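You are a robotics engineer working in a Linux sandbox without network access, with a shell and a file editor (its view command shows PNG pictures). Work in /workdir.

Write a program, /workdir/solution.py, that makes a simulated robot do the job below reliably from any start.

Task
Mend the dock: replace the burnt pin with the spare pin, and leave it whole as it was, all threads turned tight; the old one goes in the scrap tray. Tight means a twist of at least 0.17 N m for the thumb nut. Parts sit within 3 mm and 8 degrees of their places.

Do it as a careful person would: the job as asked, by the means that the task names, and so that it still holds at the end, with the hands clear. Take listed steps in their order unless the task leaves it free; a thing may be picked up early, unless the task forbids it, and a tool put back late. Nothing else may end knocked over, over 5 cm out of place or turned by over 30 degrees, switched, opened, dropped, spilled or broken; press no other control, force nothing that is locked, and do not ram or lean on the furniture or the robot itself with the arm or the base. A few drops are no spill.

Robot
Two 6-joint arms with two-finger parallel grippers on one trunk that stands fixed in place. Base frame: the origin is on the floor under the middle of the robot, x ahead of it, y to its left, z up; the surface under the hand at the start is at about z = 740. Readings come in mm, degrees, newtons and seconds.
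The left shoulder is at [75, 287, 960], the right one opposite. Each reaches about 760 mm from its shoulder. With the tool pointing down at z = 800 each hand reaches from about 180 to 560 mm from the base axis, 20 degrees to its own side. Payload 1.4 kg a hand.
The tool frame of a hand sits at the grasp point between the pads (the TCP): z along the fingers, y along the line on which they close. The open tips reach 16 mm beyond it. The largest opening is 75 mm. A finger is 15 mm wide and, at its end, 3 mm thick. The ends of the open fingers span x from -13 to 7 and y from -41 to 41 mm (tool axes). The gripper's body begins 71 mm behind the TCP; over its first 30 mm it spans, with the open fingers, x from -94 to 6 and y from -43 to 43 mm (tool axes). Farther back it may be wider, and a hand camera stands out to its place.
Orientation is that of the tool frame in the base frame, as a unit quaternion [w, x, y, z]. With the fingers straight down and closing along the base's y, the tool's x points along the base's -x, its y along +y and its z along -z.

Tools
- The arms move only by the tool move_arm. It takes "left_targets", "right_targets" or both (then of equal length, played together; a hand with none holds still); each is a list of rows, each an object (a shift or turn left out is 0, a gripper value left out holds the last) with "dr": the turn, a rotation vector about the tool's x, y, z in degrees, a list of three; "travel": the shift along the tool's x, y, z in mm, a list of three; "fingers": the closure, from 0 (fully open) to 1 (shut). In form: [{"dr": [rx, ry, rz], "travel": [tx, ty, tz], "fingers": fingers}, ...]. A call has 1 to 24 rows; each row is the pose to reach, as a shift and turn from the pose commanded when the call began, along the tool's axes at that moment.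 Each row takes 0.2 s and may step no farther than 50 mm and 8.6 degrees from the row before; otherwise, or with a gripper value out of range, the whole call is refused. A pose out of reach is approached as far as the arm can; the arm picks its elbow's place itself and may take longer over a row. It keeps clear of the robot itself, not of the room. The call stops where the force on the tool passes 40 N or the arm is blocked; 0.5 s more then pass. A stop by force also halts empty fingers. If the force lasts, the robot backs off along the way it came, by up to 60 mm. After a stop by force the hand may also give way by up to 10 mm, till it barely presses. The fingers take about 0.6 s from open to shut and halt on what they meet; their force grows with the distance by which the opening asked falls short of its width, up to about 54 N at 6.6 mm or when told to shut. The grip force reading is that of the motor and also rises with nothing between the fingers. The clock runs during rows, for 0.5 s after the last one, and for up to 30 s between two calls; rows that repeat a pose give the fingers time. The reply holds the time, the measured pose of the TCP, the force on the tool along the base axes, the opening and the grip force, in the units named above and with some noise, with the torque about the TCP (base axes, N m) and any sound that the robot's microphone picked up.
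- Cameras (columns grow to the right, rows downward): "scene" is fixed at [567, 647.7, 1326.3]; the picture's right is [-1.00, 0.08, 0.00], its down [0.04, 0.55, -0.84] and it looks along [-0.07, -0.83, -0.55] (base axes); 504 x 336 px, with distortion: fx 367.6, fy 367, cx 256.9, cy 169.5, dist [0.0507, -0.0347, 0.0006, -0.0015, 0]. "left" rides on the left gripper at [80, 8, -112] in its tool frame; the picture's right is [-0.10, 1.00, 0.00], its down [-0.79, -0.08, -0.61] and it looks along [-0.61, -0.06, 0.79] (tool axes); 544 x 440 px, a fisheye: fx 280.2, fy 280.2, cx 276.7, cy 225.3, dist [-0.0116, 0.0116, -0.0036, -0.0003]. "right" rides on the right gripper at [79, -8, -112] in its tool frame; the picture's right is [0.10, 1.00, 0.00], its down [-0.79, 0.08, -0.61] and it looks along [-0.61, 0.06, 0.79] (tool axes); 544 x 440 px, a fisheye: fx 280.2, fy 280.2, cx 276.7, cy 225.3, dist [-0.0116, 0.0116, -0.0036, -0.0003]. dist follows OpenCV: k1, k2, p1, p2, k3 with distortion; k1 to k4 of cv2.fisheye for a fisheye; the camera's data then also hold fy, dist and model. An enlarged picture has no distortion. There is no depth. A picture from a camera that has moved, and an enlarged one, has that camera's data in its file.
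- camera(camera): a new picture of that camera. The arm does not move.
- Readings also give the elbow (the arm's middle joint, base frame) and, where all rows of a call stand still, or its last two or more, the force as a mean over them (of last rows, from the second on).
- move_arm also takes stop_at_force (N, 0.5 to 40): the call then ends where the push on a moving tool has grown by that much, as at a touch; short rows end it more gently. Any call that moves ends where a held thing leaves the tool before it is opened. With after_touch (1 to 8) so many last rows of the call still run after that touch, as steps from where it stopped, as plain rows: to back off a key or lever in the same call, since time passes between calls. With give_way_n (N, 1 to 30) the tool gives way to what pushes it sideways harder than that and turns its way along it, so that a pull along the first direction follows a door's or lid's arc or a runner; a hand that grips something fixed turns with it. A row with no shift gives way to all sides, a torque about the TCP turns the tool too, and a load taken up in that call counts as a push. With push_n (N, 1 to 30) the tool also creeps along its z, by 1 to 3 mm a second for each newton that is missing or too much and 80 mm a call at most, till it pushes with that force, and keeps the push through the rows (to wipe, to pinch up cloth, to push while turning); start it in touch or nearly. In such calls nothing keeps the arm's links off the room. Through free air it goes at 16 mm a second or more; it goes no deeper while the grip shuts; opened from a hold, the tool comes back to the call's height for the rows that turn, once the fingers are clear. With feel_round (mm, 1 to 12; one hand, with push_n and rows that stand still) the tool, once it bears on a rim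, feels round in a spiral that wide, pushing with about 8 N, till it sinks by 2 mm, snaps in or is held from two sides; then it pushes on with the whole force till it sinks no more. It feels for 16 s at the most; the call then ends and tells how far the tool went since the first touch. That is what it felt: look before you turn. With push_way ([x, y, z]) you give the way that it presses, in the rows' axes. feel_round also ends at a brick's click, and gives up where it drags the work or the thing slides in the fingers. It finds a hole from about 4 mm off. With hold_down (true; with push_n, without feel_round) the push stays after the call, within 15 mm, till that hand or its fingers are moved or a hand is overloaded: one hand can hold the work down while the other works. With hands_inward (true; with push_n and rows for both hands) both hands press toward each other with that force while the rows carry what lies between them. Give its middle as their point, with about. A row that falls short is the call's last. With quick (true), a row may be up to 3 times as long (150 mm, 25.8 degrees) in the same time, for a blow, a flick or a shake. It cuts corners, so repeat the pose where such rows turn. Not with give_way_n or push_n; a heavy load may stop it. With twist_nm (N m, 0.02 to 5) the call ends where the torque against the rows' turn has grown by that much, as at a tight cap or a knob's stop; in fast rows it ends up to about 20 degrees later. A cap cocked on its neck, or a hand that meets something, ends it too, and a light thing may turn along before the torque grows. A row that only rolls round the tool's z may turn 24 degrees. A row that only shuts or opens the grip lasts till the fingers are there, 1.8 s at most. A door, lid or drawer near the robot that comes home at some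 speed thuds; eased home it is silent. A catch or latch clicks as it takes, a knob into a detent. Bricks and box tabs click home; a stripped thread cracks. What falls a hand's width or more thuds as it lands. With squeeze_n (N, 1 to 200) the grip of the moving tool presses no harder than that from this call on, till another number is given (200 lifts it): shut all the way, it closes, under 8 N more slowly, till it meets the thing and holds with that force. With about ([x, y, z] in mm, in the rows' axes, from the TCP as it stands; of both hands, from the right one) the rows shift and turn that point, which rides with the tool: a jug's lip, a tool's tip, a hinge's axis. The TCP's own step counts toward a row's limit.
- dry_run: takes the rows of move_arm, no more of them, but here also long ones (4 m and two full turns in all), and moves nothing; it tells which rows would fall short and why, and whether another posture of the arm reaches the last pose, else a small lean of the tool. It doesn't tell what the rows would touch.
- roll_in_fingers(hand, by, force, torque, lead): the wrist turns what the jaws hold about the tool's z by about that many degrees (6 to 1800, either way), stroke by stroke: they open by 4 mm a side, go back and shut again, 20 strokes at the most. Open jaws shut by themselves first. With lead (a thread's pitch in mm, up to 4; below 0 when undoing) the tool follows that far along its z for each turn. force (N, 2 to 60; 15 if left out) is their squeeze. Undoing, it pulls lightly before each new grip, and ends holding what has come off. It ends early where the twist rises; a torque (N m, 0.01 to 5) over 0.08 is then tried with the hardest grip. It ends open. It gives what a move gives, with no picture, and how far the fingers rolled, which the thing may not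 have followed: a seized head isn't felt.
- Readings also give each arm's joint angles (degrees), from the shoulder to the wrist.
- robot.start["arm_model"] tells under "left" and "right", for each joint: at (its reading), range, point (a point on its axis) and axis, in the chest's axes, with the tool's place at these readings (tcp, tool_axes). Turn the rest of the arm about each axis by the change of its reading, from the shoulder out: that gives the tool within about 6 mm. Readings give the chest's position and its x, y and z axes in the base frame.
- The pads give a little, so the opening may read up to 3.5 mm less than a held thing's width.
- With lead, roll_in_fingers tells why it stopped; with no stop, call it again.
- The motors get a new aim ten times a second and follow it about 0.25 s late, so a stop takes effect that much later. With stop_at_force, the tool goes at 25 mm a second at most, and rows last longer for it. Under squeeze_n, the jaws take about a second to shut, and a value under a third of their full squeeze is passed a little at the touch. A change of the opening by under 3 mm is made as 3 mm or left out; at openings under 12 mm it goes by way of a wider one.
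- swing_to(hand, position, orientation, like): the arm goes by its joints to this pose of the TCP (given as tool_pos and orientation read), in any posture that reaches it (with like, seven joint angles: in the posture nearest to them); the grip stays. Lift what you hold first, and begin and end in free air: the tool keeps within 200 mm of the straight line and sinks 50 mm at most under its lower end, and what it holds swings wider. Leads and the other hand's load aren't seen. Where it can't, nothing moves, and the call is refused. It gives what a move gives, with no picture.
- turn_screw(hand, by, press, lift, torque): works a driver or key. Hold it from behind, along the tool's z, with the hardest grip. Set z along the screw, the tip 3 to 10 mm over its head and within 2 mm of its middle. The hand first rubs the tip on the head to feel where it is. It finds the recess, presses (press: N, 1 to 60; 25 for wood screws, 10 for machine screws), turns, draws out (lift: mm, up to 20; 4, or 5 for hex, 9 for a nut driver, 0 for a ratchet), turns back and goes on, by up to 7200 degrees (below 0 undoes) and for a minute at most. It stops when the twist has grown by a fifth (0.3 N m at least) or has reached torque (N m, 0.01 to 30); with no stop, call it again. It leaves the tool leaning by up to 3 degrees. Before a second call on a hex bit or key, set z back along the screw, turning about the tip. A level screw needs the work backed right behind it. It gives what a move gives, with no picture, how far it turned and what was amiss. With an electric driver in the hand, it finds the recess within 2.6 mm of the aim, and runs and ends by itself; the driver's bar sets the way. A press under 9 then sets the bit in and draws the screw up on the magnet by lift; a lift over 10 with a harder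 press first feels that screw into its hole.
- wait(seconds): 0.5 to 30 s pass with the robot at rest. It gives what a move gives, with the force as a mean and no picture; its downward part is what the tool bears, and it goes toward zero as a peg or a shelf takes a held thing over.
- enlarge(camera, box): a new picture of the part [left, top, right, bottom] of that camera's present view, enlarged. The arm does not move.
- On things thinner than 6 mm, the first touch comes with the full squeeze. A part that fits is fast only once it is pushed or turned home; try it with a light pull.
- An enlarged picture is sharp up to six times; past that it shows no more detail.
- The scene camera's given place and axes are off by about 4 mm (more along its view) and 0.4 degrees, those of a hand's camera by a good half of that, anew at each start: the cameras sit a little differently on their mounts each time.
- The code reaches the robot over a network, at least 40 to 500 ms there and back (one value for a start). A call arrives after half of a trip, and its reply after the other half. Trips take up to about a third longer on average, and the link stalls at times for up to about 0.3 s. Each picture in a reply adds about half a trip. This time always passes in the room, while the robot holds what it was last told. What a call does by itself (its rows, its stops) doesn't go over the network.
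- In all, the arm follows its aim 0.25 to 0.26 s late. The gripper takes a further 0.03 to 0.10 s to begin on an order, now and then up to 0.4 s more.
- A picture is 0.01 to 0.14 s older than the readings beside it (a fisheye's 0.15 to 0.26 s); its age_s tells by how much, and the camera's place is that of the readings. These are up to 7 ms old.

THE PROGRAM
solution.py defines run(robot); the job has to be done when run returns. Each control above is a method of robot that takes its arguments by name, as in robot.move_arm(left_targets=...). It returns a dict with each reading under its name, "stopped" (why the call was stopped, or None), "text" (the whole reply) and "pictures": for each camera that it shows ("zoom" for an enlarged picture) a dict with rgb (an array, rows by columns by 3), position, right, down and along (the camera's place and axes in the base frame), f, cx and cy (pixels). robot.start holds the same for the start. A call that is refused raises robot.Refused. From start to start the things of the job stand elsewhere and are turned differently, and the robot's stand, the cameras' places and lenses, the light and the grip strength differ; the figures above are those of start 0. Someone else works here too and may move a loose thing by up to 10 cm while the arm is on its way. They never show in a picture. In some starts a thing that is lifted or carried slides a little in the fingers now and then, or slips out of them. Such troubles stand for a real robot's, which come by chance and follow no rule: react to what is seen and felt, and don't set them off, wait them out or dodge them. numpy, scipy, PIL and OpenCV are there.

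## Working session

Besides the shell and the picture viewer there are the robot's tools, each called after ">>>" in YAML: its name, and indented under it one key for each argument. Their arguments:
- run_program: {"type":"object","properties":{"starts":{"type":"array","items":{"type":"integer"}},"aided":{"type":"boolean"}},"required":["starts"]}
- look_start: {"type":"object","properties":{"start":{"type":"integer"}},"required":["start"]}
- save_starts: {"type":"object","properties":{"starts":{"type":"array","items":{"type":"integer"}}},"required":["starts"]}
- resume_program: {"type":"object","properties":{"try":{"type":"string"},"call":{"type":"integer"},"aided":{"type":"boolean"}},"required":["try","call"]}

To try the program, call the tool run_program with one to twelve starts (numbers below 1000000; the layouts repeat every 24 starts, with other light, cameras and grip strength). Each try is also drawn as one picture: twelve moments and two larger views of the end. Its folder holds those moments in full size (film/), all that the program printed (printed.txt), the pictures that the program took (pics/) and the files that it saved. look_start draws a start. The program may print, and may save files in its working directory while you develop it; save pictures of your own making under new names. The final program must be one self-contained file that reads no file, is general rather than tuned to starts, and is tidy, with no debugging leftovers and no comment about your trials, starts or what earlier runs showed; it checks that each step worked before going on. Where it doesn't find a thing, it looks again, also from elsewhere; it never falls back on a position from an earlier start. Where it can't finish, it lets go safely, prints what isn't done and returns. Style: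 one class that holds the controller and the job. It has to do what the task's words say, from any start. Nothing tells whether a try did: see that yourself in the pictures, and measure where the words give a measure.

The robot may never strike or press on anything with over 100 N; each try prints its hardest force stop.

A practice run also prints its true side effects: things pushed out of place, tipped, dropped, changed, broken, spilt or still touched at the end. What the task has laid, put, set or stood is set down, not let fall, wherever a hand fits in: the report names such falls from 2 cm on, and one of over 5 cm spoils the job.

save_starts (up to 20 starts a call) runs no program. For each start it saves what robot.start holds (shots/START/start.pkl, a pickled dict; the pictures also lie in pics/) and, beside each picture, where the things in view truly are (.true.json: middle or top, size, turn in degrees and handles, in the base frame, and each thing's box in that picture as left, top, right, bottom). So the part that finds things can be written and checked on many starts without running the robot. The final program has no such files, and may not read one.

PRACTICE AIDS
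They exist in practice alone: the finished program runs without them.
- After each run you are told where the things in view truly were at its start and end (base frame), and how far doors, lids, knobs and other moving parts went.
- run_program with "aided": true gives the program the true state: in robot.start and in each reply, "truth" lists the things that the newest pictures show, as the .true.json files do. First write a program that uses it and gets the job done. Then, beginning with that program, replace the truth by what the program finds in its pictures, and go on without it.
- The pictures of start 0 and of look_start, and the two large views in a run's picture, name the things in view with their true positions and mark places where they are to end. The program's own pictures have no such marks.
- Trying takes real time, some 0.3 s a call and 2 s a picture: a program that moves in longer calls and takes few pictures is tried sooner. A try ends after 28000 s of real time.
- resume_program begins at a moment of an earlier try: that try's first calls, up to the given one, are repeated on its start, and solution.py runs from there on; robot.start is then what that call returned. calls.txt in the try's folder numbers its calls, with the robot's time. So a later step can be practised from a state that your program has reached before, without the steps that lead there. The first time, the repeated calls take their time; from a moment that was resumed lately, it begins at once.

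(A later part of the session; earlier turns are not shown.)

>>> run_program:
  starts: [26,28,30,32,33,55]

```text
start 26: the program ran to its end; ended at 986 s after 508 calls; force stops 0; side effects: none; picture: runs/020_start26/film.png
truly, at the start (base frame, mm): spare pin middle [476.0, -332.0, 762.0], turned 45.0 degrees; insulating bridge middle [500.0, -150.0, 799.0], turned -90.0 degrees; dock ring middle [500.0, -150.0, 814.0], turned -90.0 degrees; thumb nut middle [500.0, -78.0, 823.0], turned -90.0 degrees; thumb nut middle [500.0, -222.0, 823.0], turned -90.0 degrees; dock scrap top [560.0, 150.0, 744.0], turned -90.0 degrees; scrap tray middle [560.0, 150.0, 757.0], turned -90.0 degrees; spares board middle [540.0, -350.0, 750.0], turned -90.0 degrees
truly, at the end (base frame, mm): blue pin middle [500.0, -173.0, 784.0], turned -90.0 degrees; spare pin middle [500.0, -150.0, 784.0], turned 154.0 degrees; insulating bridge middle [500.0, -151.0, 799.0], turned -90.0 degrees; dock ring middle [501.0, -151.0, 814.0], turned -90.0 degrees; thumb nut middle [500.0, -78.0, 823.0], turned 2.0 degrees; thumb nut middle [500.0, -222.0, 823.0], turned -46.0 degrees; burnt pin middle [562.0, 151.0, 766.0], turned -45.0 degrees; dock scrap top [560.0, 150.0, 744.0], turned -90.0 degrees; spares board middle [540.0, -350.0, 750.0], turned -90.0 degrees; scrap tray middle [560.0, 150.0, 757.0], turned -90.0 degrees
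y [ 0.2  0.  -0.3]
 435   826 1334 r ===== put on and tighten the second thumb nut
 435   826 1335 r plan second thumb nut right final cost 0.3 w24 from p[-109.7  -36.6   32.9] h14 l15 to p[ -3.1  70.2 108.5] h28 l15 tilt 0 0.9s
 435   826 1335 r travel p[-109.7  -36.6   66.9] h14 l15 q [ 19  23 118  22  90   5]
 439   835 1348 r   measure second thumb nut 0.68/154 [-105.9  -35.6    0.3    0.1    0.1   15.2] by [ 0.3  0.  -0.1]
 443   842 1353 r   lower ok 4 z [-3.   0.3  1.1  0.1] miss [-0.9 -0.   0.1  0.2 -0.  -0.1] lead [-1.   2.2 -2.1] F[ 0.4 -0.8  0.6] T[0.02, 0.05, 0.0] w41.7
 445   845 1359 r   rise 22 -> 22 True F[ 0.4  0.3 -0.1] T[0.03, -0.03, -0.01] w23.5
 445   845 1359 r travel p[ -3.1  70.2 138.5] h28 l15 q [27 46 62 55 89 -1]
 449   852 1375 r   load ['0.86/139'] [-0.5  0.1  0.1 -0.1 -0.2  0. ] at [ -2.2  69.  109.1   0.1  -0.2  29.5]
 453   859 1385 r   lower ok 4 z [-1.  -0.1 -0.4  0.9] miss [ 0.6  0.1  0.9 -0.  -0.1 -0.1] lead [ 0.4  1.7 -3.2] F[0.2 0.3 1. ] T[-0.01, 0.05, 0.0] w23.5
 456   860 1395 r   load ['0.83/130'] [ 0.   0.  -0.  -0.1 -0.   0. ] at [-0.9 72.  85.2  0.1  0.2 30.1]
 460   867 1405 r   press -> -0.1 z [-0.1 -2.2 -3.9] miss [-0.1 -0.4 -3.9  0.  -0.1 -0.1] F[ 0.5 -0.4  3.1] T[0.05, 0.17, 0.05] w23.5
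 460   867 1405 r   insert True [ 0.  72.4 75.9 -0.   0.1 30.1]
 465   873 1417 r   measure second thumb nut 0.78/165 [ 0.1 72.4 76.2 -0.   0.2 30.1] by [0.1 0.1 0.2]
 465   873 1417 r ===== put on and tighten the second thumb nut
 465   873 1417 r strokes right 11 [-84.7 135.3]
 465   873 1417 r travel p[  2.3  70.5 139.5] h-225 l11 q [  28   54   47   81   79 -108]
 473   887 1434 r   lower ok 4 z [ 2.8 -1.1 -2.2 -0. ] miss [ 0.1 -0.7 -0.  -0.2 -0.3  0. ] lead [ 0.4  1.4 -1.9] F[-3.2 -1.2 -1.1] T[0.0, -0.01, 0.03] w38.4
   !! stopped in row 7 (right hand): the torque grew by the amount asked; the commanded pose is now the measured one | right joints allow a turn about the tool's z of: [190.0, -40.0] stopped in row 7 (right hand): the torque grew by the amount asked; the commanded pose is now the measured one
 494   959 1503 r   wring from p[  1.1  68.8 102.8] h-261 l11 F[1.2 1.  0.5] T[-0.04, 0.21, -0.05] w23.5
 501   971 1519 r   wring True p[  0.4  70.  102.8] h74 l11 F[ 1.3 -0.7 -1.3] T[0.05, 0.08, 0.31] w23.2
 506   976 1526 r   measure second thumb nut 0.86/144 [-0.2 72.  70.1  0.1 -0.1 30.1] by [-0.4 -0.4 -0. ]
 507   980 1527 r travel p[-200.2 -267.9  250. ] h-25 l10 q [-27  -2 103  67  89  -2]
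 508   986 1530 r END

start 28: the program ran to its end; ended at 1089 s after 517 calls; force stops 0; side effects: none; picture: runs/020_start28/film.png
truly, at the start (base frame, mm): spare pin middle [572.0, -157.0, 762.0], turned -40.0 degrees; insulating bridge middle [500.0, -100.0, 799.0], turned -90.0 degrees; dock ring middle [500.0, -100.0, 814.0], turned -90.0 degrees; thumb nut middle [500.0, -28.0, 823.0], turned -90.0 degrees; thumb nut middle [500.0, -172.0, 823.0], turned -90.0 degrees; dock scrap top [560.0, 200.0, 744.0], turned -90.0 degrees; scrap tray middle [560.0, 200.0, 757.0], turned -90.0 degrees; spares board middle [540.0, -300.0, 750.0], turned -90.0 degrees
truly, at the end (base frame, mm): blue pin middle [500.0, -123.0, 784.0], turned -90.0 degrees; spare pin middle [500.0, -100.0, 784.0], turned 48.0 degrees; insulating bridge middle [500.0, -100.0, 799.0], turned -90.0 degrees; dock ring middle [500.0, -101.0, 814.0], turned -90.0 degrees; thumb nut middle [500.0, -28.0, 823.0], turned -40.0 degrees; thumb nut middle [500.0, -172.0, 823.0], turned -33.0 degrees; burnt pin middle [565.0, 199.0, 766.0], turned -31.0 degrees; dock scrap top [560.0, 200.0, 744.0], turned -90.0 degrees; spares board middle [540.0, -300.0, 750.0], turned -90.0 degrees; scrap tray middle [560.0, 200.0, 757.0], turned -90.0 degrees
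0.4  1.3 -0.1 -0.4 -0.2] lead [ 2.4  1.5 -3.2] F[-0.2 -0.5  0.4] T[-0.01, -0.01, 0.02] w42.0
 442   900 1476 r   rise 22 -> 21 True F[-0.8 -1.3 -0.5] T[0.01, 0.03, -0.03] w23.8
 442   900 1476 r travel p[ -4.1  69.6 138.6] h26 l22 q [32 49 59 52 92  6]
 446   906 1489 r   load ['0.89/159'] [-0.2 -0.  -0.2 -0.   0.   0. ] at [ -2.9  73.8 110.1  -0.1  -0.3   0.6]
 450   913 1497 r   lower ok 4 z [ 1.6  1.2 -1.1  0.4] miss [-0.7  0.   0.4 -0.1 -0.2 -0. ] lead [ 1.7 -0.2 -1.6] F[-0.2 -0.2  0.4] T[-0.01, -0.05, -0.01] w23.8
 453   915 1503 r   load ['0.91/148'] [ 0. -0.  0. -0.  0.  0.] at [ 0.3 71.6 85.7  0.1  0.3  0. ]
 456   920 1508 r   press -> -0.3 z [ 0.5 -3.7] miss [-0.1 -0.1 -3.7 -0.4  0.2 -0.1] F[-1.9 -0.1  2. ] T[-0.07, 0.03, -0.04] w23.8
 456   920 1508 r   insert True [ 0.2 72.4 75.7  0.4 -0.2  0.1]
 461   926 1516 r   measure second thumb nut 0.85/198 [-0.1 72.4 76.2  0.1  0.2  0.1] by [-0.3  0.1  0.5]
 461   926 1516 r ===== put on and tighten the second thumb nut
 461   926 1517 r strokes right 22 [-42.7  97.3]
 461   926 1517 r travel p[  0.9  67.8 139.8] h-263 l22 q [ 29  65  27  83  70 -67]
 469   941 1527 r   lower ok 4 z [-2.9  0.1  0.4  0.5] miss [-0.2  0.3  0.5 -0.1 -0.1  0.2] lead [ 1.4 -0.8 -4. ] F[0.3 0.4 0.6] T[-0.04, 0.03, 0.01] w37.8
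   !! stopped in row 24 (right hand): the torque grew by the amount asked; the commanded pose is now the measured one | right joints allow a turn about the tool's z of: [50.0, -40.0] stopped in row 24 (right hand): the torque grew by the amount asked; the commanded pose is now the measured one
 500  1055 1626 r   wring from p[ -4.8  74.7 106.1] h-30 l21 F[1.6 1.5 0.7] T[-0.06, 0.07, -0.04] w23.4
 503  1060 1633 r   wring False p[ -3.8  75.4 105.6] h-41 l22 F[-1.6 -1.   0.4] T[0.26, -0.13, 0.11] w23.1
   !! stopped in row 4 (right hand): the torque grew by the amount asked; the commanded pose is now the measured one | right joints allow a turn about the tool's z of: [10.0, -50.0] stopped in row 4 (right hand): the torque grew by the amount asked; the commanded pose is now the measured one
 505  1065 1638 r   wring from p[ -0.8  67.3 101.1] h-264 l21 F[-0.3 -0.4  0.2] T[-0.1, -0.12, -0.05] w23.8
 510  1074 1648 r   wring True p[ -2.3  66.6 101.3] h78 l21 F[1.3 0.1 0.5] T[0.04, -0.2, 0.31] w23.8
 515  1079 1655 r   measure second thumb nut 0.89/183 [-0.3 71.9 70.3  0.2  0.   0.1] by [-0.3 -0.6 -0.2]
 516  1083 1657 r travel p[-190.3 -314.3  250. ] h-25 l10 q [-23   3  99  71  91   1]
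 517  1089 1660 r END

start 30: the program ran to its end; ended at 1000 s after 475 calls; force stops 0; side effects: none; picture: runs/020_start30/film.png
truly, at the start (base frame, mm): spare pin middle [362.0, -212.0, 762.0], turned -6.0 degrees; insulating bridge middle [500.0, -200.0, 799.0], turned -90.0 degrees; dock ring middle [500.0, -200.0, 814.0], turned -90.0 degrees; thumb nut middle [500.0, -128.0, 823.0], turned -90.0 degrees; thumb nut middle [500.0, -272.0, 823.0], turned -90.0 degrees; dock scrap top [560.0, 100.0, 744.0], turned -90.0 degrees; spares board middle [540.0, -400.0, 750.0], turned -90.0 degrees; scrap tray middle [560.0, 100.0, 757.0], turned -90.0 degrees; leaflet middle [749.0, -190.0, 873.0], turned -90.0 degrees
truly, at the end (base frame, mm): blue pin middle [500.0, -223.0, 784.0], turned -90.0 degrees; insulating bridge middle [500.0, -200.0, 799.0], turned -90.0 degrees; dock ring middle [500.0, -200.0, 814.0], turned -90.0 degrees; thumb nut middle [500.0, -128.0, 823.0], turned -24.0 degrees; thumb nut middle [500.0, -272.0, 823.0], turned -43.0 degrees; burnt pin middle [564.0, 100.0, 766.0], turned -45.0 degrees; dock scrap top [560.0, 100.0, 744.0], turned -90.0 degrees; spares board middle [540.0, -400.0, 750.0], turned -90.0 degrees
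5 r ===== put on and tighten the second thumb nut
 400   833 1346 r plan second thumb nut right final cost 0.1 w24 from p[-114.1   91.5   32.8] h40 l15 to p[ -3.1  70.2 108.5] h25 l15 tilt 0 0.7s
 400   833 1346 r travel p[-114.1   91.5   66.8] h40 l15 q [ 30  29 109  26  86  -9]
 404   841 1357 r   measure second thumb nut 0.70/168 [-112.4   94.1    1.2    0.2    0.1   15. ] by [-0.7  0.   0.8]
 408   849 1362 r   lower ok 4 z [-1.7 -0.7 -0.7  0.7] miss [ 1.   0.4  0.7 -0.1 -0.   0. ] lead [ 1.6  0.3 -2.3] F[-0.3 -0.7  0.9] T[-0.02, 0.0, -0.01] w41.7
 410   852 1366 r   rise 22 -> 21 True F[-0.1  0.1 -0.3] T[0.03, 0.01, -0.02] w23.3
 410   852 1366 r travel p[ -3.1  70.2 138.5] h25 l15 q [21 42 70 52 87 -3]
 414   857 1380 r   load ['0.89/146'] [ 0.2  0.2 -0.1 -0.3 -0.   0.1] at [ -2.   76.2 109.1   0.5   0.2   0.7]
 423   872 1404 r   lower ok 9 z [-0.7  0.5 -0.6  3.2  9.7  0.5  1.5 -1.2 -0.5] miss [-0.1  0.4 -0.5  0.1 -0.1  0.1] lead [ 1.7 -1.7 -2. ] F[ 0.3  0.7 -1. ] T[0.01, 0.01, 0.0] w23.3
 426   874 1412 r   load ['0.88/133'] [ 0.   0.   0.  -0.1  0.   0. ] at [ 0.3 71.4 86.7 -0.1  0.1 -0.2]
 430   881 1421 r   press -> -0.1 z [-2.6 -3.3 -3.9] miss [-0.6 -0.4 -3.9 -0.1 -0.  -0.2] F[0.7 0.1 3.5] T[0.02, 0.17, -0.01] w23.3
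 430   881 1421 r   insert True [ 0.6 72.5 75.9  0.1  0.   0.2]
 435   887 1433 r   measure second thumb nut 0.79/168 [ 0.2 72.3 76.4  0.   0.3  0.2] by [-0.4 -0.2  0.5]
 435   887 1433 r ===== put on and tighten the second thumb nut
 435   887 1434 r strokes right 11 [-93.6 136.4]
 435   887 1434 r travel p[  2.5  70.5 139.7] h-224 l11 q [  22   49   57   78   80 -115]
 443   902 1452 r   lower ok 4 z [ 1.1 -0.9 -0.9  0.2] miss [ 0.8 -0.   0.2  0.1 -0.2  0.1] lead [ 1.4  1.1 -1.8] F[ 0.4 -0.1  0.1] T[-0.03, -0.02, 0.02] w38.4
   !! stopped in row 23 (right hand): the torque grew by the amount asked; the commanded pose is now the measured one | right joints allow a turn about the tool's z of: [30.0, -200.0] stopped in row 23 (right hand): the torque grew by the amount asked; the commanded pose is now the measured one
 462   974 1536 r   wring from p[  0.3  72.8 104.2] h-61 l12 F[0.5 1.3 1.1] T[-0.1, 0.22, -0.03] w23.7
 468   985 1548 r   wring True p[  0.7  72.9 103.9] h-82 l11 F[-2.7 -0.7  1.1] T[-0.01, -0.18, 0.33] w23.7
 473   991 1555 r   measure second thumb nut 0.86/70 [ 0.  72.1 70.5 -0.2 -0.   0.2] by [-0.2 -0.2 -0.4]
 474   995 1557 r travel p[-184.1 -222.5  250. ] h-25 l10 q [-27   2  99  68  88  -1]
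 475  1000 1559 r END

start 32: the program ran to its end; ended at 1313 s after 615 calls; force stops 0; side effects: none; picture: runs/020_start32/film.png
truly, at the start (base frame, mm): spare pin middle [414.0, -224.0, 762.0], turned 175.0 degrees; insulating bridge middle [500.0, -50.0, 799.0], turned -90.0 degrees; dock ring middle [500.0, -50.0, 814.0], turned -90.0 degrees; thumb nut middle [500.0, 22.0, 823.0], turned -90.0 degrees; thumb nut middle [500.0, -122.0, 823.0], turned -90.0 degrees; dock scrap top [560.0, 250.0, 744.0], turned -90.0 degrees; spares board middle [540.0, -250.0, 750.0], turned -90.0 degrees; scrap tray middle [560.0, 250.0, 757.0], turned -90.0 degrees
truly, at the end (base frame, mm): blue pin middle [500.0, -73.0, 784.0], turned -90.0 degrees; spare pin middle [500.0, -50.0, 784.0], turned -104.0 degrees; insulating bridge middle [500.0, -50.0, 799.0], turned -90.0 degrees; dock ring middle [500.0, -50.0, 814.0], turned -90.0 degrees; thumb nut middle [500.0, 22.0, 829.0], turned -6.0 degrees; thumb nut middle [500.0, -122.0, 823.0], turned -28.0 degrees; burnt pin middle [565.0, 251.0, 766.0], turned -15.0 degrees; dock scrap top [560.0, 250.0, 744.0], turned -90.0 degrees; leaflet middle [741.0, -80.0, 873.0], turned -83.0 degrees; spares board middle [540.0, -250.0, 750.0], turned -90.0 degrees; scrap tray middle [560.0, 250.0, 757.0], turned -90.0 degrees
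 q [-28  -8 109  65  88  -3]
   !! None | right hand out of reach, approached as far as the arm can: row 1 (row 1: joint 4 at its end (1 is at the shoulder); short by 17.0 mm and 1.0 degrees) right joints allow a turn about the tool's z of: [0.0, -40.0] stops so far: 2
Beginning anew: the arm was stopped on its way.
 610  1305 1878 r ===== put on and tighten the second thumb nut
 610  1305 1879 r strokes left 22 [-100.4   39.6]
 610  1305 1879 r travel p[-217.3 -366.7  250. ] h-25 l10 q [-28  -8 109  65  88  -3]
   !! None | right hand out of reach, approached as far as the arm can: row 1 (row 1: joint 4 at its end (1 is at the shoulder); short by 16.0 mm and 0.0 degrees) right joints allow a turn about the tool's z of: [0.0, -40.0] stops so far: 2
Beginning anew: the arm was stopped on its way.
 611  1307 1880 r ===== put on and tighten the second thumb nut
 611  1307 1881 r strokes left 22 [-100.4   39.6]
 611  1307 1881 r travel p[-217.3 -366.7  250. ] h-25 l10 q [-28  -8 109  65  88  -3]
   !! None | right hand out of reach, approached as far as the arm can: row 1 (row 1: joint 4 at its end (1 is at the shoulder); short by 16.0 mm and 0.0 degrees) right joints allow a turn about the tool's z of: [0.0, -40.0] stops so far: 2
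Beginning anew: the arm was stopped on its way.
 612  1309 1883 r ===== put on and tighten the second thumb nut
 612  1309 1884 r strokes left 22 [-100.4   39.6]
 612  1309 1884 r travel p[-217.3 -366.7  250. ] h-25 l10 q [-28  -8 109  65  88  -3]
   !! None | right hand out of reach, approached as far as the arm can: row 1 (row 1: joint 4 at its end (1 is at the shoulder); short by 17.0 mm and 0.0 degrees) right joints allow a turn about the tool's z of: [0.0, -40.0] stops so far: 2
Beginning anew: the arm was stopped on its way.
Stopped: all tries to put on and tighten the second thumb nut have failed. Not done: put on and tighten the second thumb nut.
   !! None | right hand out of reach, approached as far as the arm can: row 5 (row 5: joint 4 at its end (1 is at the shoulder); short by 6.0 mm and 0.0 degrees) right joints allow a turn about the tool's z of: [0.0, -40.0] stops so far: 2
 614  1312 1887 r travel p[-217.3 -366.7  250. ] h-25 l10 q [-28  -8 109  65  88  -3]
   !! None | right hand out of reach, approached as far as the arm can: row 1 (row 1: joint 4 at its end (1 is at the shoulder); short by 18.0 mm and 0.0 degrees) right joints allow a turn about the tool's z of: [0.0, -40.0] stops so far: 2
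 615  1313 1888 r END

start 33: the program ran to its end; ended at 1508 s after 736 calls; force stops 0; side effects: none; picture: runs/020_start33/film.png
truly, at the start (base frame, mm): spare pin middle [458.0, -272.0, 762.0], turned 112.0 degrees; insulating bridge middle [550.0, -250.0, 799.0], turned -90.0 degrees; dock ring middle [550.0, -250.0, 814.0], turned -90.0 degrees; thumb nut middle [550.0, -178.0, 823.0], turned -90.0 degrees; thumb nut middle [550.0, -322.0, 823.0], turned -90.0 degrees; dock scrap top [610.0, 50.0, 744.0], turned -90.0 degrees; scrap tray middle [610.0, 50.0, 757.0], turned -90.0 degrees
truly, at the end (base frame, mm): blue pin middle [550.0, -273.0, 784.0], turned -90.0 degrees; spare pin middle [550.0, -250.0, 784.0], turned -142.0 degrees; insulating bridge middle [550.0, -251.0, 799.0], turned -90.0 degrees; dock ring middle [550.0, -250.0, 814.0], turned -90.0 degrees; thumb nut middle [550.0, -178.0, 823.0], turned -21.0 degrees; thumb nut middle [550.0, -322.0, 823.0], turned 0.0 degrees; burnt pin middle [616.0, 47.0, 766.0], turned -134.0 degrees; dock scrap top [610.0, 50.0, 744.0], turned -90.0 degrees; spares board middle [590.0, -450.0, 750.0], turned -90.0 degrees
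 r ===== put on and tighten the second thumb nut
 656  1343 1970 r plan second thumb nut right final cost 0.1 w24 from p[-105.1  -95.8   32.8] h1 l15 to p[ -3.1  70.2 108.5] h31 l15 tilt 0 0.6s
 656  1343 1970 r travel p[-105.1  -95.8   66.8] h1 l15 q [ -7  30 107  26  87  -8]
 660  1352 1977 r   measure second thumb nut 0.74/171 [-101.9  -95.9    0.8    0.1    0.1  -14.9] by [-0.4 -0.2  0.5]
 664  1359 1981 r   lower ok 4 z [-1.1  0.9  0.1  0.3] miss [ 0.4  0.4  0.3 -0.2 -0.2  0.2] lead [-0.8  0.5 -1.6] F[-0.4  0.9  0.6] T[-0.01, 0.02, -0.03] w42.0
 666  1362 1983 r   rise 22 -> 22 True F[ 2.   0.3 -2. ] T[-0.01, 0.0, -0.03] w23.5
 666  1362 1983 r travel p[ -3.1  70.2 138.5] h31 l15 q [ 13  51  54  59  84 -16]
 670  1368 1992 r   load ['0.87/145'] [-0.2  0.  -0.2  0.   0.1 -0. ] at [ -0.4  67.2 110.1  -0.3  -0.1  14.8]
 674  1375 1998 r   lower ok 4 z [ 1.3 -2.  -2.  -0.5] miss [ 0.2 -0.6 -0.5  0.   0.  -0.2] lead [ 0.3  2.  -2.1] F[2.2 0.6 0.4] T[0.0, 0.02, 0.02] w23.5
 677  1376 2002 r   load ['0.89/136'] [ 0.   0.  -0.  -0.1  0.   0. ] at [-0.1 72.9 86.2  0.1  0.  15.2]
 681  1383 2008 r   press -> -0.5 z [-0.4 -2.2 -3.5] miss [-0.6 -0.4 -3.5  0.   0.1 -0. ] F[-1.6 -1.   3.2] T[-0.03, 0.12, 0.01] w23.5
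 681  1383 2008 r   insert True [ 0.6 72.4 75.5 -0.  -0.1 15. ]
 686  1389 2015 r   measure second thumb nut 0.80/163 [ 0.4 72.2 76.2 -0.   0.5 15. ] by [-0.2 -0.1  0.7]
 686  1389 2015 r ===== put on and tighten the second thumb nut
 686  1389 2016 r strokes right 11 [-85.1 114.9]
 686  1389 2016 r travel p[  1.7  69.6 139.5] h-245 l11 q [  15   60   36   84   77 -100]
 699  1409 2030 r   lower ok 9 z [ 4.9  0.5  0.2 -3.3 -4.7  0.2  1.9 -1.1 -2.8] miss [-0.5 -0.6 -2.8 -0.1  0.3 -0.1] lead [1.2 1.5 3.5] F[-0.2 -0.2 -0.3] T[-0.03, 0.02, 0.0] w37.6
   !! stopped in row 5 (right hand): the torque grew by the amount asked; the commanded pose is now the measured one | right joints allow a turn about the tool's z of: [30.0, -20.0] stopped in row 5 (right hand): the torque grew by the amount asked; the commanded pose is now the measured one
 722  1482 2098 r   wring from p[  0.4  68.4 102.9] h-253 l11 F[-2.7 -2.2 -0.3] T[0.08, -0.33, -0.03] w23.3
 729  1494 2113 r   wring True p[ -0.7  69.6 102.9] h82 l11 F[-4.3 -2.4 -1.8] T[0.07, -0.01, 0.38] w23.3
 734  1499 2120 r   measure second thumb nut 0.83/148 [-0.1 72.2 70.1  0.   0.2 15. ] by [-0.5 -0.1 -0. ]
 735  1503 2121 r travel p[-263.3 -163.   250. ] h-25 l10 q [-28  -5 106  67  88  -2]
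 736  1508 2124 r END

start 55: the program ran to its end; ended at 932 s after 488 calls; force stops 0; side effects: none; picture: runs/020_start55/film.png
truly, at the start (base frame, mm): spare pin middle [601.0, -380.0, 770.0], turned 129.0 degrees; insulating bridge middle [500.0, -250.0, 799.0], turned -90.0 degrees; dock ring middle [500.0, -250.0, 814.0], turned -90.0 degrees; thumb nut middle [500.0, -178.0, 823.0], turned -90.0 degrees; thumb nut middle [500.0, -322.0, 823.0], turned -90.0 degrees; dock scrap top [560.0, 50.0, 744.0], turned -90.0 degrees; scrap tray middle [560.0, 50.0, 757.0], turned -90.0 degrees; spares board middle [572.0, -407.0, 750.0], turned -89.0 degrees
truly, at the end (base frame, mm): blue pin middle [500.0, -273.0, 784.0], turned -90.0 degrees; insulating bridge middle [500.0, -250.0, 799.0], turned -90.0 degrees; dock ring middle [500.0, -250.0, 814.0], turned -90.0 degrees; thumb nut middle [500.0, -178.0, 823.0], turned -28.0 degrees; thumb nut middle [500.0, -322.0, 823.0], turned -31.0 degrees; burnt pin middle [562.0, 53.0, 766.0], turned -150.0 degrees; dock scrap top [561.0, 50.0, 744.0], turned -90.0 degrees; spares board middle [572.0, -407.0, 750.0], turned -89.0 degrees
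8 1249 r ===== put on and tighten the second thumb nut
 411   768 1250 r plan second thumb nut right final cost 0.3 w24 from p[-117.   -37.3   32.3] h2 l7 to p[ -2.2  71.4 108.1] h17 l8 tilt 0 1.0s
 411   768 1250 r travel p[-117.   -37.3   66.3] h2 l7 q [  2  23 118  29  90   1]
 415   777 1263 r   measure second thumb nut 0.63/137 [-114.5  -37.3    0.     0.     0.1  -14.9] by [ 0.2 -0.  -0.1]
 424   791 1273 r   lower ok 9 z [ 0.4  0.5 -0.6  0.9  6.  -0.1  0.8 -0.3 -0.3] miss [-0.1 -0.1 -0.3  0.   0.   0.1] lead [-1.4  1.4 -1.3] F[0.1 0.1 0.2] T[0.04, 0.02, 0.02] w41.6
 426   795 1277 r   rise 22 -> 23 True F[-0.3 -0.2 -0.9] T[0.03, -0.02, -0.02] w23.7
 426   795 1277 r travel p[ -2.2  71.4 138.1] h17 l8 q [16 44 66 60 90 -1]
 430   801 1293 r   load ['0.80/116'] [-0.   0.  -0.4 -0.  -0.2  0. ] at [ -1.   70.5 108.6   0.2  -0.1   0. ]
 434   808 1303 r   lower ok 4 z [ 0.3 -0.2 -2.2  1.2] miss [-0.  -0.4  1.2  0.  -0.2 -0.2] lead [-0.1  1.6 -1.8] F[-0.8 -0.6  0.4] T[0.01, -0.01, -0.02] w23.7
 437   810 1311 r   load ['0.81/112'] [ 0.   0.   0.  -0.1  0.   0. ] at [-0.1 72.6 85.3  0.   0.2  0.2]
 441   817 1319 r   press -> -0.1 z [-0.9 -3.5 -3.9] miss [-0.5  0.2 -3.9 -0.1  0.2 -0.1] F[-0.5 -0.6  2. ] T[0.04, 0.02, -0.04] w23.7
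 441   817 1319 r   insert True [ 0.5 71.8 75.9  0.1 -0.2  0.1]
 446   823 1331 r   measure second thumb nut 0.76/150 [ 0.1 72.  76.3  0.1  0.1  0.1] by [-0.5  0.2  0.4]
 446   823 1331 r ===== put on and tighten the second thumb nut
 446   823 1332 r strokes right 11 [-92.5 127.5]
 446   823 1332 r travel p[  1.8  69.6 139.6] h-233 l11 q [  17   42   69   70   79 -111]
 454   836 1348 r   lower ok 4 z [-0.   0.6 -0.3 -0.2] miss [-0.6 -0.  -0.2  0.1  0.1 -0. ] lead [ 0.9  0.8 -1.6] F[0.  1.1 0. ] T[0.01, 0.02, 0.03] w37.7
   !! stopped in row 5 (right hand): the torque grew by the amount asked; the commanded pose is now the measured one | right joints allow a turn about the tool's z of: [230.0, -10.0] stopped in row 5 (right hand): the torque grew by the amount asked; the commanded pose is now the measured one
 475   907 1452 r   wring from p[  0.6  69.3 105. ] h-238 l11 F[ 0.3  0.4 -2.3] T[-0.1, 0.31, -0.05] w23.7
 481   918 1464 r   wring True p[  1.3  69.3 104.5] h-260 l11 F[-0.7 -1.7  0.7] T[0.03, -0.26, 0.34] w23.7
 486   923 1472 r   measure second thumb nut 0.77/140 [-0.3 72.  70.1 -0.  -0.1  0.1] by [-0.4  0.  -0.1]
 487   927 1473 r travel p[-217.6 -163.6  250. ] h-25 l10 q [-28  -7 107  66  89  -3]
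 488   932 1476 r END
```

```bash
cd /workdir; for s in 26 28 30 32 33 55; do echo "##### $s"; grep -a "Beginn\|LOSE\|DETOUR\|BLOCKED\|REFUSED\|False\| feel\|!!\|=====" runs/020_start$s/printed.txt | grep -v "torque grew" | cut -c1-190 | awk 'NR<=48'; done
```

```text
##### 26
   0     0    0 r ===== find the dock and its parts
  29    63  121 r ===== take off the first thumb nut
  86   190  323 r ===== take off the second thumb nut
 144   320  515 r ===== take off the ring
 167   358  574 r ===== take off the bridge
 190   396  642 r ===== put the burnt pin in the scrap tray
 224   454  730 l ===== fit the spare pin
 257   505  812 r ===== fit the bridge
   !! stopped in row 2 (right hand): it sank and bears again, or is held from two sides; the commanded pose is now the measured one | right joints allow a turn about the tool's z of: [190.0,
 286   556  894 r   feel -4.2 stopped in row 2 (right hand): it sank and bears again, or is held from two sides; the commanded pose is now the measured one F[ 0.5  0.6 -0.9] T[-0.01, -0.01, 
   !! stopped in row 2 (right hand): it sank and bears again, or is held from two sides; the commanded pose is now the measured one | right joints allow a turn about the tool's z of: [190.0,
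 290   562  907 r   feel -4.3 stopped in row 2 (right hand): it sank and bears again, or is held from two sides; the commanded pose is now the measured one F[ 1.5  0.1 -0.8] T[0.01, -0.01, 0
 296   569  919 r ===== fit the ring
 330   616  997 r ===== put on and tighten the first thumb nut
Beginning anew: the fingers missed the first thumb nut.
 341   634 1019 r ===== put on and tighten the first thumb nut
 345   638 1029 r   LOSE first thumb nut [-108.5   44.8    0.7    0.1   -0.1   14.9] F[-0.3 -0.5  1.3] T[0.02, 0.03, -0.03] w41.7
Beginning anew: the first thumb nut is not where it was.
 348   638 1044 r ===== put on and tighten the first thumb nut
 363   665 1088 r ===== put on and tighten the first thumb nut
   !! stopped in row 1 (right hand): the force on the tool changed by as much as was asked; the commanded pose now lies on the row's line, as far along as the tool got | right joints allow a
 389   718 1172 r   feel -4.2 stopped in row 1 (right hand): the force on the tool changed by as much as was asked; the commanded pose now lies on the row's line, as far along as the tool go
 395   725 1182 r ===== put on and tighten the first thumb nut
 435   826 1334 r ===== put on and tighten the second thumb nut
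 465   873 1417 r ===== put on and tighten the second thumb nut
##### 28
   0     0    0 r ===== find the dock and its parts
  29    64  127 r ===== take off the first thumb nut
  86   194  341 r ===== take off the second thumb nut
 155   367  594 r ===== take off the ring
 177   404  656 r ===== take off the bridge
 200   443  723 r ===== put the burnt pin in the scrap tray
 229   493  805 l ===== fit the spare pin
   !! stopped in row 2 (right hand): it sank and bears again, or is held from two sides; the commanded pose is now the measured one | right joints allow a turn about the tool's z of: [190.0,
 255   546  889 r   feel -14.2 stopped in row 2 (right hand): it sank and bears again, or is held from two sides; the commanded pose is now the measured one F[ 0.9  0.8 -0.8] T[0.0, -0.02, 0
 262   555  904 r ===== fit the bridge
   !! stopped in row 2 (right hand): it sank and bears again, or is held from two sides; the commanded pose is now the measured one | right joints allow a turn about the tool's z of: [180.0,
 288   602  984 r   feel -5.0 stopped in row 2 (right hand): it sank and bears again, or is held from two sides; the commanded pose is now the measured one F[ 0.2  0.3 -1.1] T[-0.06, -0.01, 
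   !! stopped in row 2 (right hand): the force on the tool changed by as much as was asked; the commanded pose now lies on the row's line, as far along as the tool got | right joints allow a
 292   622 1023 r   feel 0.7 stopped in row 2 (right hand): the force on the tool changed by as much as was asked; the commanded pose now lies on the row's line, as far along as the tool got
   !! stopped in row 2 (right hand): it sank and bears again, or is held from two sides; the commanded pose is now the measured one | right joints allow a turn about the tool's z of: [180.0,
 297   632 1039 r   feel -9.0 stopped in row 2 (right hand): it sank and bears again, or is held from two sides; the commanded pose is now the measured one F[ 0.5  1.  -0.6] T[0.04, -0.01, 0
 304   640 1053 r ===== fit the ring
   !! stopped in row 2 (right hand): the force on the tool changed by as much as was asked; the commanded pose now lies on the row's line, as far along as the tool got | right joints allow a
 334   698 1150 r   feel -2.2 stopped in row 2 (right hand): the force on the tool changed by as much as was asked; the commanded pose now lies on the row's line, as far along as the tool go
 341   706 1167 r ===== put on and tighten the first thumb nut
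 387   771 1274 r ===== put on and tighten the first thumb nut
 423   868 1426 r   wring False p[  0.3 -74.8 102.7] h83 l11 F[ 2.2 -0.6 -0.6] T[0.01, 0.16, 0.26] w23.8
 432   881 1453 r ===== put on and tighten the second thumb nut
 461   926 1516 r ===== put on and tighten the second thumb nut
 503  1060 1633 r   wring False p[ -3.8  75.4 105.6] h-41 l22 F[-1.6 -1.   0.4] T[0.26, -0.13, 0.11] w23.1
##### 30
   0     0    0 r ===== find the dock and its parts
  30    68  130 r ===== take off the first thumb nut
  87   202  346 r ===== take off the second thumb nut
 142   331  536 r ===== take off the ring
 165   371  595 r ===== take off the bridge
 187   410  652 r ===== put the burnt pin in the scrap tray
 216   465  733 l ===== fit the spare pin
 248   518  821 r ===== fit the bridge
   !! stopped in row 2 (right hand): it sank and bears again, or is held from two sides; the commanded pose is now the measured one | right joints allow a turn about the tool's z of: [200.0,
 283   577  931 r   feel -4.9 stopped in row 2 (right hand): it sank and bears again, or is held from two sides; the commanded pose is now the measured one F[2.4 0.3 1. ] T[0.16, 0.03, -0.01
   !! stopped in row 2 (right hand): it sank and bears again, or is held from two sides; the commanded pose is now the measured one | right joints allow a turn about the tool's z of: [200.0,
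 286   590  956 r   feel -20.9 stopped in row 2 (right hand): it sank and bears again, or is held from two sides; the commanded pose is now the measured one F[ 1.   0.2 -0.7] T[-0.01, 0.03, 
   !! stopped in row 2 (right hand): the force on the tool changed by as much as was asked; the commanded pose now lies on the row's line, as far along as the tool got | right joints allow a
 289   610  992 r   feel -1.9 stopped in row 2 (right hand): the force on the tool changed by as much as was asked; the commanded pose now lies on the row's line, as far along as the tool go
 295   618 1007 r ===== fit the ring
   !! stopped in row 2 (right hand): the force on the tool changed by as much as was asked; the commanded pose now lies on the row's line, as far along as the tool got | right joints allow a
 325   679 1107 r   feel 0.8 stopped in row 2 (right hand): the force on the tool changed by as much as was asked; the commanded pose now lies on the row's line, as far along as the tool got
 332   688 1126 r ===== put on and tighten the first thumb nut
 362   733 1200 r ===== put on and tighten the first thumb nut
 400   833 1345 r ===== put on and tighten the second thumb nut
 435   887 1433 r ===== put on and tighten the second thumb nut
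##### 32
   0     0    0 r ===== find the dock and its parts
  29    70  135 r ===== take off the first thumb nut
  87   208  355 r ===== take off the second thumb nut
  95   226  377 r   lower BLOCKED 4 z [  8.4   6.   19.3 -17.1] miss [-13.6 -12.8 -17.1  -3.8   4.1   0. ] lead [ 0.   1.7 13.5] F[1.6 1.8 1.7] T[-0.01, 0.05, 0.0] w38.2
 115   261  423 r   rise 36 -> 3 False F[ -1.1   1.6 -12.1] T[0.19, -0.34, -0.06] w23.1
Beginning anew: the second thumb nut doesn't come free.
 118   268  433 r ===== take off the second thumb nut
 188   448  692 l ===== take off the ring
 211   489  762 l ===== take off the bridge
 235   536  834 r ===== put the burnt pin in the scrap tray
 263   588  914 l ===== fit the spare pin
 296   645  996 r ===== fit the bridge
   !! stopped in row 2 (right hand): the force on the tool changed by as much as was asked; the commanded pose now lies on the row's line, as far along as the tool got | right joints allow a
 333   716 1112 r   feel 0.2 stopped in row 2 (right hand): the force on the tool changed by as much as was asked; the commanded pose now lies on the row's line, as far along as the tool got
   !! stopped in row 2 (right hand): the force on the tool changed by as much as was asked; the commanded pose now lies on the row's line, as far along as the tool got | right joints allow a
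 336   736 1147 r   feel -2.8 stopped in row 2 (right hand): the force on the tool changed by as much as was asked; the commanded pose now lies on the row's line, as far along as the tool go
   !! stopped in row 1 (right hand): the force on the tool changed by as much as was asked; the commanded pose now lies on the row's line, as far along as the tool got | right joints allow a
 339   756 1181 r   feel -1.1 stopped in row 1 (right hand): the force on the tool changed by as much as was asked; the commanded pose now lies on the row's line, as far along as the tool go
 340   757 1183 r   insert False [ 3.2  1.5 83.2  0.9 -1.1  0. ]
   !! stopped in row 2 (right hand): the force on the tool changed by as much as was asked; the commanded pose now lies on the row's line, as far along as the tool got | right joints allow a
 372   815 1286 r   feel 1.0 stopped in row 2 (right hand): the force on the tool changed by as much as was asked; the commanded pose now lies on the row's line, as far along as the tool got
   !! stopped in row 1 (right hand): the force on the tool changed by as much as was asked; the commanded pose now lies on the row's line, as far along as the tool got | right joints allow a
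 376   836 1319 r   feel 0.2 stopped in row 1 (right hand): the force on the tool changed by as much as was asked; the commanded pose now lies on the row's line, as far along as the tool got
   !! stopped in row 2 (right hand): the force on the tool changed by as much as was asked; the commanded pose now lies on the row's line, as far along as the tool got | right joints allow a
 379   856 1353 r   feel -1.5 stopped in row 2 (right hand): the force on the tool changed by as much as was asked; the commanded pose now lies on the row's line, as far along as the tool go
 380   858 1355 r   insert False [ 4.2  3.4 83.2  1.3 -0.9  0. ]
   !! stopped in row 2 (right hand): the force on the tool changed by as much as was asked; the commanded pose now lies on the row's line, as far along as the tool got | right joints allow a
 417   921 1478 r   feel 1.2 stopped in row 2 (right hand): the force on the tool changed by as much as was asked; the commanded pose now lies on the row's line, as far along as the tool got
   !! stopped in row 2 (right hand): it sank and bears again, or is held from two sides; the commanded pose is now the measured one | right joints allow a turn about the tool's z of: [180.0,
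 419   936 1502 r   feel -29.3 stopped in row 2 (right hand): it sank and bears again, or is held from two sides; the commanded pose is now the measured one F[-0.1  0.3 -1. ] T[0.04, 0.0, -0
 425   943 1512 r ===== fit the ring
 476  1023 1596 r ===== put on and tighten the first thumb nut
 505  1071 1647 r ===== put on and tighten the first thumb nut
 545  1178 1747 r ===== put on and tighten the second thumb nut
   !! stopped in row 1 (right hand): the force on the tool changed by as much as was asked; the commanded pose now lies on the row's line, as far along as the tool got | right joints allow a
 580  1252 1817 r   feel -3.9 stopped in row 1 (right hand): the force on the tool changed by as much as was asked; the commanded pose now lies on the row's line, as far along as the tool go
 586  1260 1826 r ===== put on and tighten the second thumb nut
 589  1268 1832 r   dock 1 0.93/356 REFUSED [0. 0. 0. 0. 0. 0.] [ 7.5  2.3  4.7 -0.4  0.2 -0.1]
   !! stopped in row 3 (right hand): the arm was blocked (hand on something outside); the commanded pose is now the measured one | right hand out of reach, approached as far as the arm can: 
Beginning anew: the arm was stopped.
 595  1277 1842 r ===== put on and tighten the second thumb nut
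   !! None | right hand out of reach, approached as far as the arm can: row 1 (row 1: the arm can't take that pose from this posture; short by 7.0 mm and 0.0 degrees) right joints allow a tu
Beginning anew: the arm was stopped on its way.
 596  1279 1845 r ===== put on and tighten the second thumb nut
   !! stopped in row 1 (right hand): the arm was blocked (hand on something outside); the commanded pose is now the measured one | right hand out of reach, approached as far as the arm can: 
Beginning anew: the arm was stopped on its way.
 597  1281 1848 r ===== put on and tighten the second thumb nut
   !! None | right hand out of reach, approached as far as the arm can: row 3 (row 3: the arm can't take that pose from this posture; short by 17.0 mm and 2.0 degrees) right joints allow a t
##### 33
   0     0    0 r ===== find the dock and its parts
  30    65  131 r ===== take off the first thumb nut
  97   209  356 r ===== take off the second thumb nut
 164   350  558 r ===== take off the ring
 187   387  617 r ===== take off the bridge
 209   424  682 r ===== put the burnt pin in the scrap tray
 209   424  696 r plan burnt pin right DETOUR cost 3.5 w14 from p[-0.  -3.6 59. ] h-269 l15 to p[-23.1 142.6  37. ] h31 l15 tilt 0 13.8s
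 232   472  763 r ===== put the burnt pin in the scrap tray
 260   518  838 l   LOSE burnt pin [ 67.  296.6   4.2   0.3  -1.3 -44.3] F[ 0.8  0.1 -0.6] T[0.0, 0.01, 0.01] w28.6
 260   518  838 l ===== fit the spare pin
 292   568  918 r ===== fit the bridge
 296   575  928 r   LOSE bridge [ -64.6 -234.9    1.9    0.2   -0.1    0.4] F[-0.4  0.2  0.5] T[-0.02, 0.0, -0.02] w68.5
Beginning anew: the bridge is not where it was.
 297   575  936 r ===== fit the bridge
 301   584  948 r ===== fit the bridge
   !! stopped in row 1 (right hand): the force on the tool changed by as much as was asked; the commanded pose now lies on the row's line, as far along as the tool got | right joints allow a
 329   638 1038 r   feel 2.0 stopped in row 1 (right hand): the force on the tool changed by as much as was asked; the commanded pose now lies on the row's line, as far along as the tool got
   !! stopped in row 2 (right hand): the force on the tool changed by as much as was asked; the commanded pose now lies on the row's line, as far along as the tool got | right joints allow a
 333   659 1074 r   feel 1.4 stopped in row 2 (right hand): the force on the tool changed by as much as was asked; the commanded pose now lies on the row's line, as far along as the tool got
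   !! stopped in row 1 (right hand): the force on the tool changed by as much as was asked; the commanded pose now lies on the row's line, as far along as the tool got | right joints allow a
 337   679 1105 r   feel 1.3 stopped in row 1 (right hand): the force on the tool changed by as much as was asked; the commanded pose now lies on the row's line, as far along as the tool got
 338   680 1107 r   insert False [ 5.2  0.7 82.5 -0.  -1.1 -0. ]
   !! stopped in row 2 (right hand): the force on the tool changed by as much as was asked; the commanded pose now lies on the row's line, as far along as the tool got | right joints allow a
 365   725 1197 r   feel 0.6 stopped in row 2 (right hand): the force on the tool changed by as much as was asked; the commanded pose now lies on the row's line, as far along as the tool got
   !! stopped in row 2 (right hand): the force on the tool changed by as much as was asked; the commanded pose now lies on the row's line, as far along as the tool got | right joints allow a
 368   745 1229 r   feel -0.0 stopped in row 2 (right hand): the force on the tool changed by as much as was asked; the commanded pose now lies on the row's line, as far along as the tool go
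   !! stopped in row 2 (right hand): the force on the tool changed by as much as was asked; the commanded pose now lies on the row's line, as far along as the tool got | right joints allow a
 372   765 1259 r   feel 1.4 stopped in row 2 (right hand): the force on the tool changed by as much as was asked; the commanded pose now lies on the row's line, as far along as the tool got
 374   768 1262 r   insert False [ 3.6 -0.6 82.1  0.  -0.5  0.4]
   !! stopped in row 2 (right hand): the force on the tool changed by as much as was asked; the commanded pose now lies on the row's line, as far along as the tool got | right joints allow a
 401   814 1346 r   feel 0.6 stopped in row 2 (right hand): the force on the tool changed by as much as was asked; the commanded pose now lies on the row's line, as far along as the tool got
   !! stopped in row 2 (right hand): the force on the tool changed by as much as was asked; the commanded pose now lies on the row's line, as far along as the tool got | right joints allow a
 405   835 1379 r   feel 1.0 stopped in row 2 (right hand): the force on the tool changed by as much as was asked; the commanded pose now lies on the row's line, as far along as the tool got
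   !! stopped in row 2 (right hand): the force on the tool changed by as much as was asked; the commanded pose now lies on the row's line, as far along as the tool got | right joints allow a
 409   856 1413 r   feel 0.9 stopped in row 2 (right hand): the force on the tool changed by as much as was asked; the commanded pose now lies on the row's line, as far along as the tool got
 411   858 1417 r   insert False [ 2.9 -1.1 82.3  0.3 -0.9  0.3]
   !! stopped in row 2 (right hand): the force on the tool changed by as much as was asked; the commanded pose now lies on the row's line, as far along as the tool got | right joints allow a
 429   894 1483 r   feel 0.5 stopped in row 2 (right hand): the force on the tool changed by as much as was asked; the commanded pose now lies on the row's line, as far along as the tool got
   !! stopped in row 1 (right hand): the force on the tool changed by as much as was asked; the commanded pose now lies on the row's line, as far along as the tool got | right joints allow a
 433   915 1509 r   feel 0.6 stopped in row 1 (right hand): the force on the tool changed by as much as was asked; the commanded pose now lies on the row's line, as far along as the tool got
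   !! stopped in row 1 (right hand): the force on the tool changed by as much as was asked; the commanded pose now lies on the row's line, as far along as the tool got | right joints allow a
 436   934 1530 r   feel 0.2 stopped in row 1 (right hand): the force on the tool changed by as much as was asked; the commanded pose now lies on the row's line, as far along as the tool got
 438   937 1532 r   insert False [ 2.8 -0.1 82.   0.5 -0.5 -0.1]
 454   959 1556 r ===== fit the bridge
   !! stopped in row 2 (right hand): the force on the tool changed by as much as was asked; the commanded pose now lies on the row's line, as far along as the tool got | right joints allow a
 489  1019 1619 r   feel 0.5 stopped in row 2 (right hand): the force on the tool changed by as much as was asked; the commanded pose now lies on the row's line, as far along as the tool got
   !! stopped in row 2 (right hand): the force on the tool changed by as much as was asked; the commanded pose now lies on the row's line, as far along as the tool got | right joints allow a
 493  1039 1639 r   feel 1.2 stopped in row 2 (right hand): the force on the tool changed by as much as was asked; the commanded pose now lies on the row's line, as far along as the tool got
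##### 55
   0     0    0 r ===== find the dock and its parts
  31    64  127 r ===== take off the first thumb nut
  93   198  339 r ===== take off the second thumb nut
 150   325  527 r ===== take off the ring
 173   363  587 r ===== take off the bridge
 196   401  654 r ===== put the burnt pin in the scrap tray
 224   445  724 r ===== fit the spare pin
   !! stopped in row 2 (right hand): it sank and bears again, or is held from two sides; the commanded pose is now the measured one | right joints allow a turn about the tool's z of: [210.0,
 254   493  799 r   feel -14.1 stopped in row 2 (right hand): it sank and bears again, or is held from two sides; the commanded pose is now the measured one F[ 0.2 -0.2  0. ] T[0.04, 0.0, 0.
 260   500  812 r ===== fit the bridge
   !! stopped in row 2 (right hand): it sank and bears again, or is held from two sides; the commanded pose is now the measured one | right joints allow a turn about the tool's z of: [20.0, 
 288   551  898 r   feel -4.8 stopped in row 2 (right hand): it sank and bears again, or is held from two sides; the commanded pose is now the measured one F[ 1.5 -1.5 -1. ] T[0.01, -0.03, -
 296   560  915 r ===== fit the ring
 329   606  993 r ===== put on and tighten the first thumb nut
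 333   614 1007 r   LOSE first thumb nut [-112.2   43.7    0.5    0.2   -0.    30.2] F[0.5 0.1 0.4] T[-0.02, -0.01, 0.0] w42.1
Beginning anew: the first thumb nut is not where it was.
 334   614 1011 r ===== put on and tighten the first thumb nut
 369   664 1091 r ===== put on and tighten the first thumb nut
 398   748 1209 r   wring False p[  0.9 -69.8 105.3] h-108 l12 F[ 0.2 -0.3  0.1] T[-0.01, 0.2, 0.16] w23.5
 411   768 1249 r ===== put on and tighten the second thumb nut
 446   823 1331 r ===== put on and tighten the second thumb nut
```

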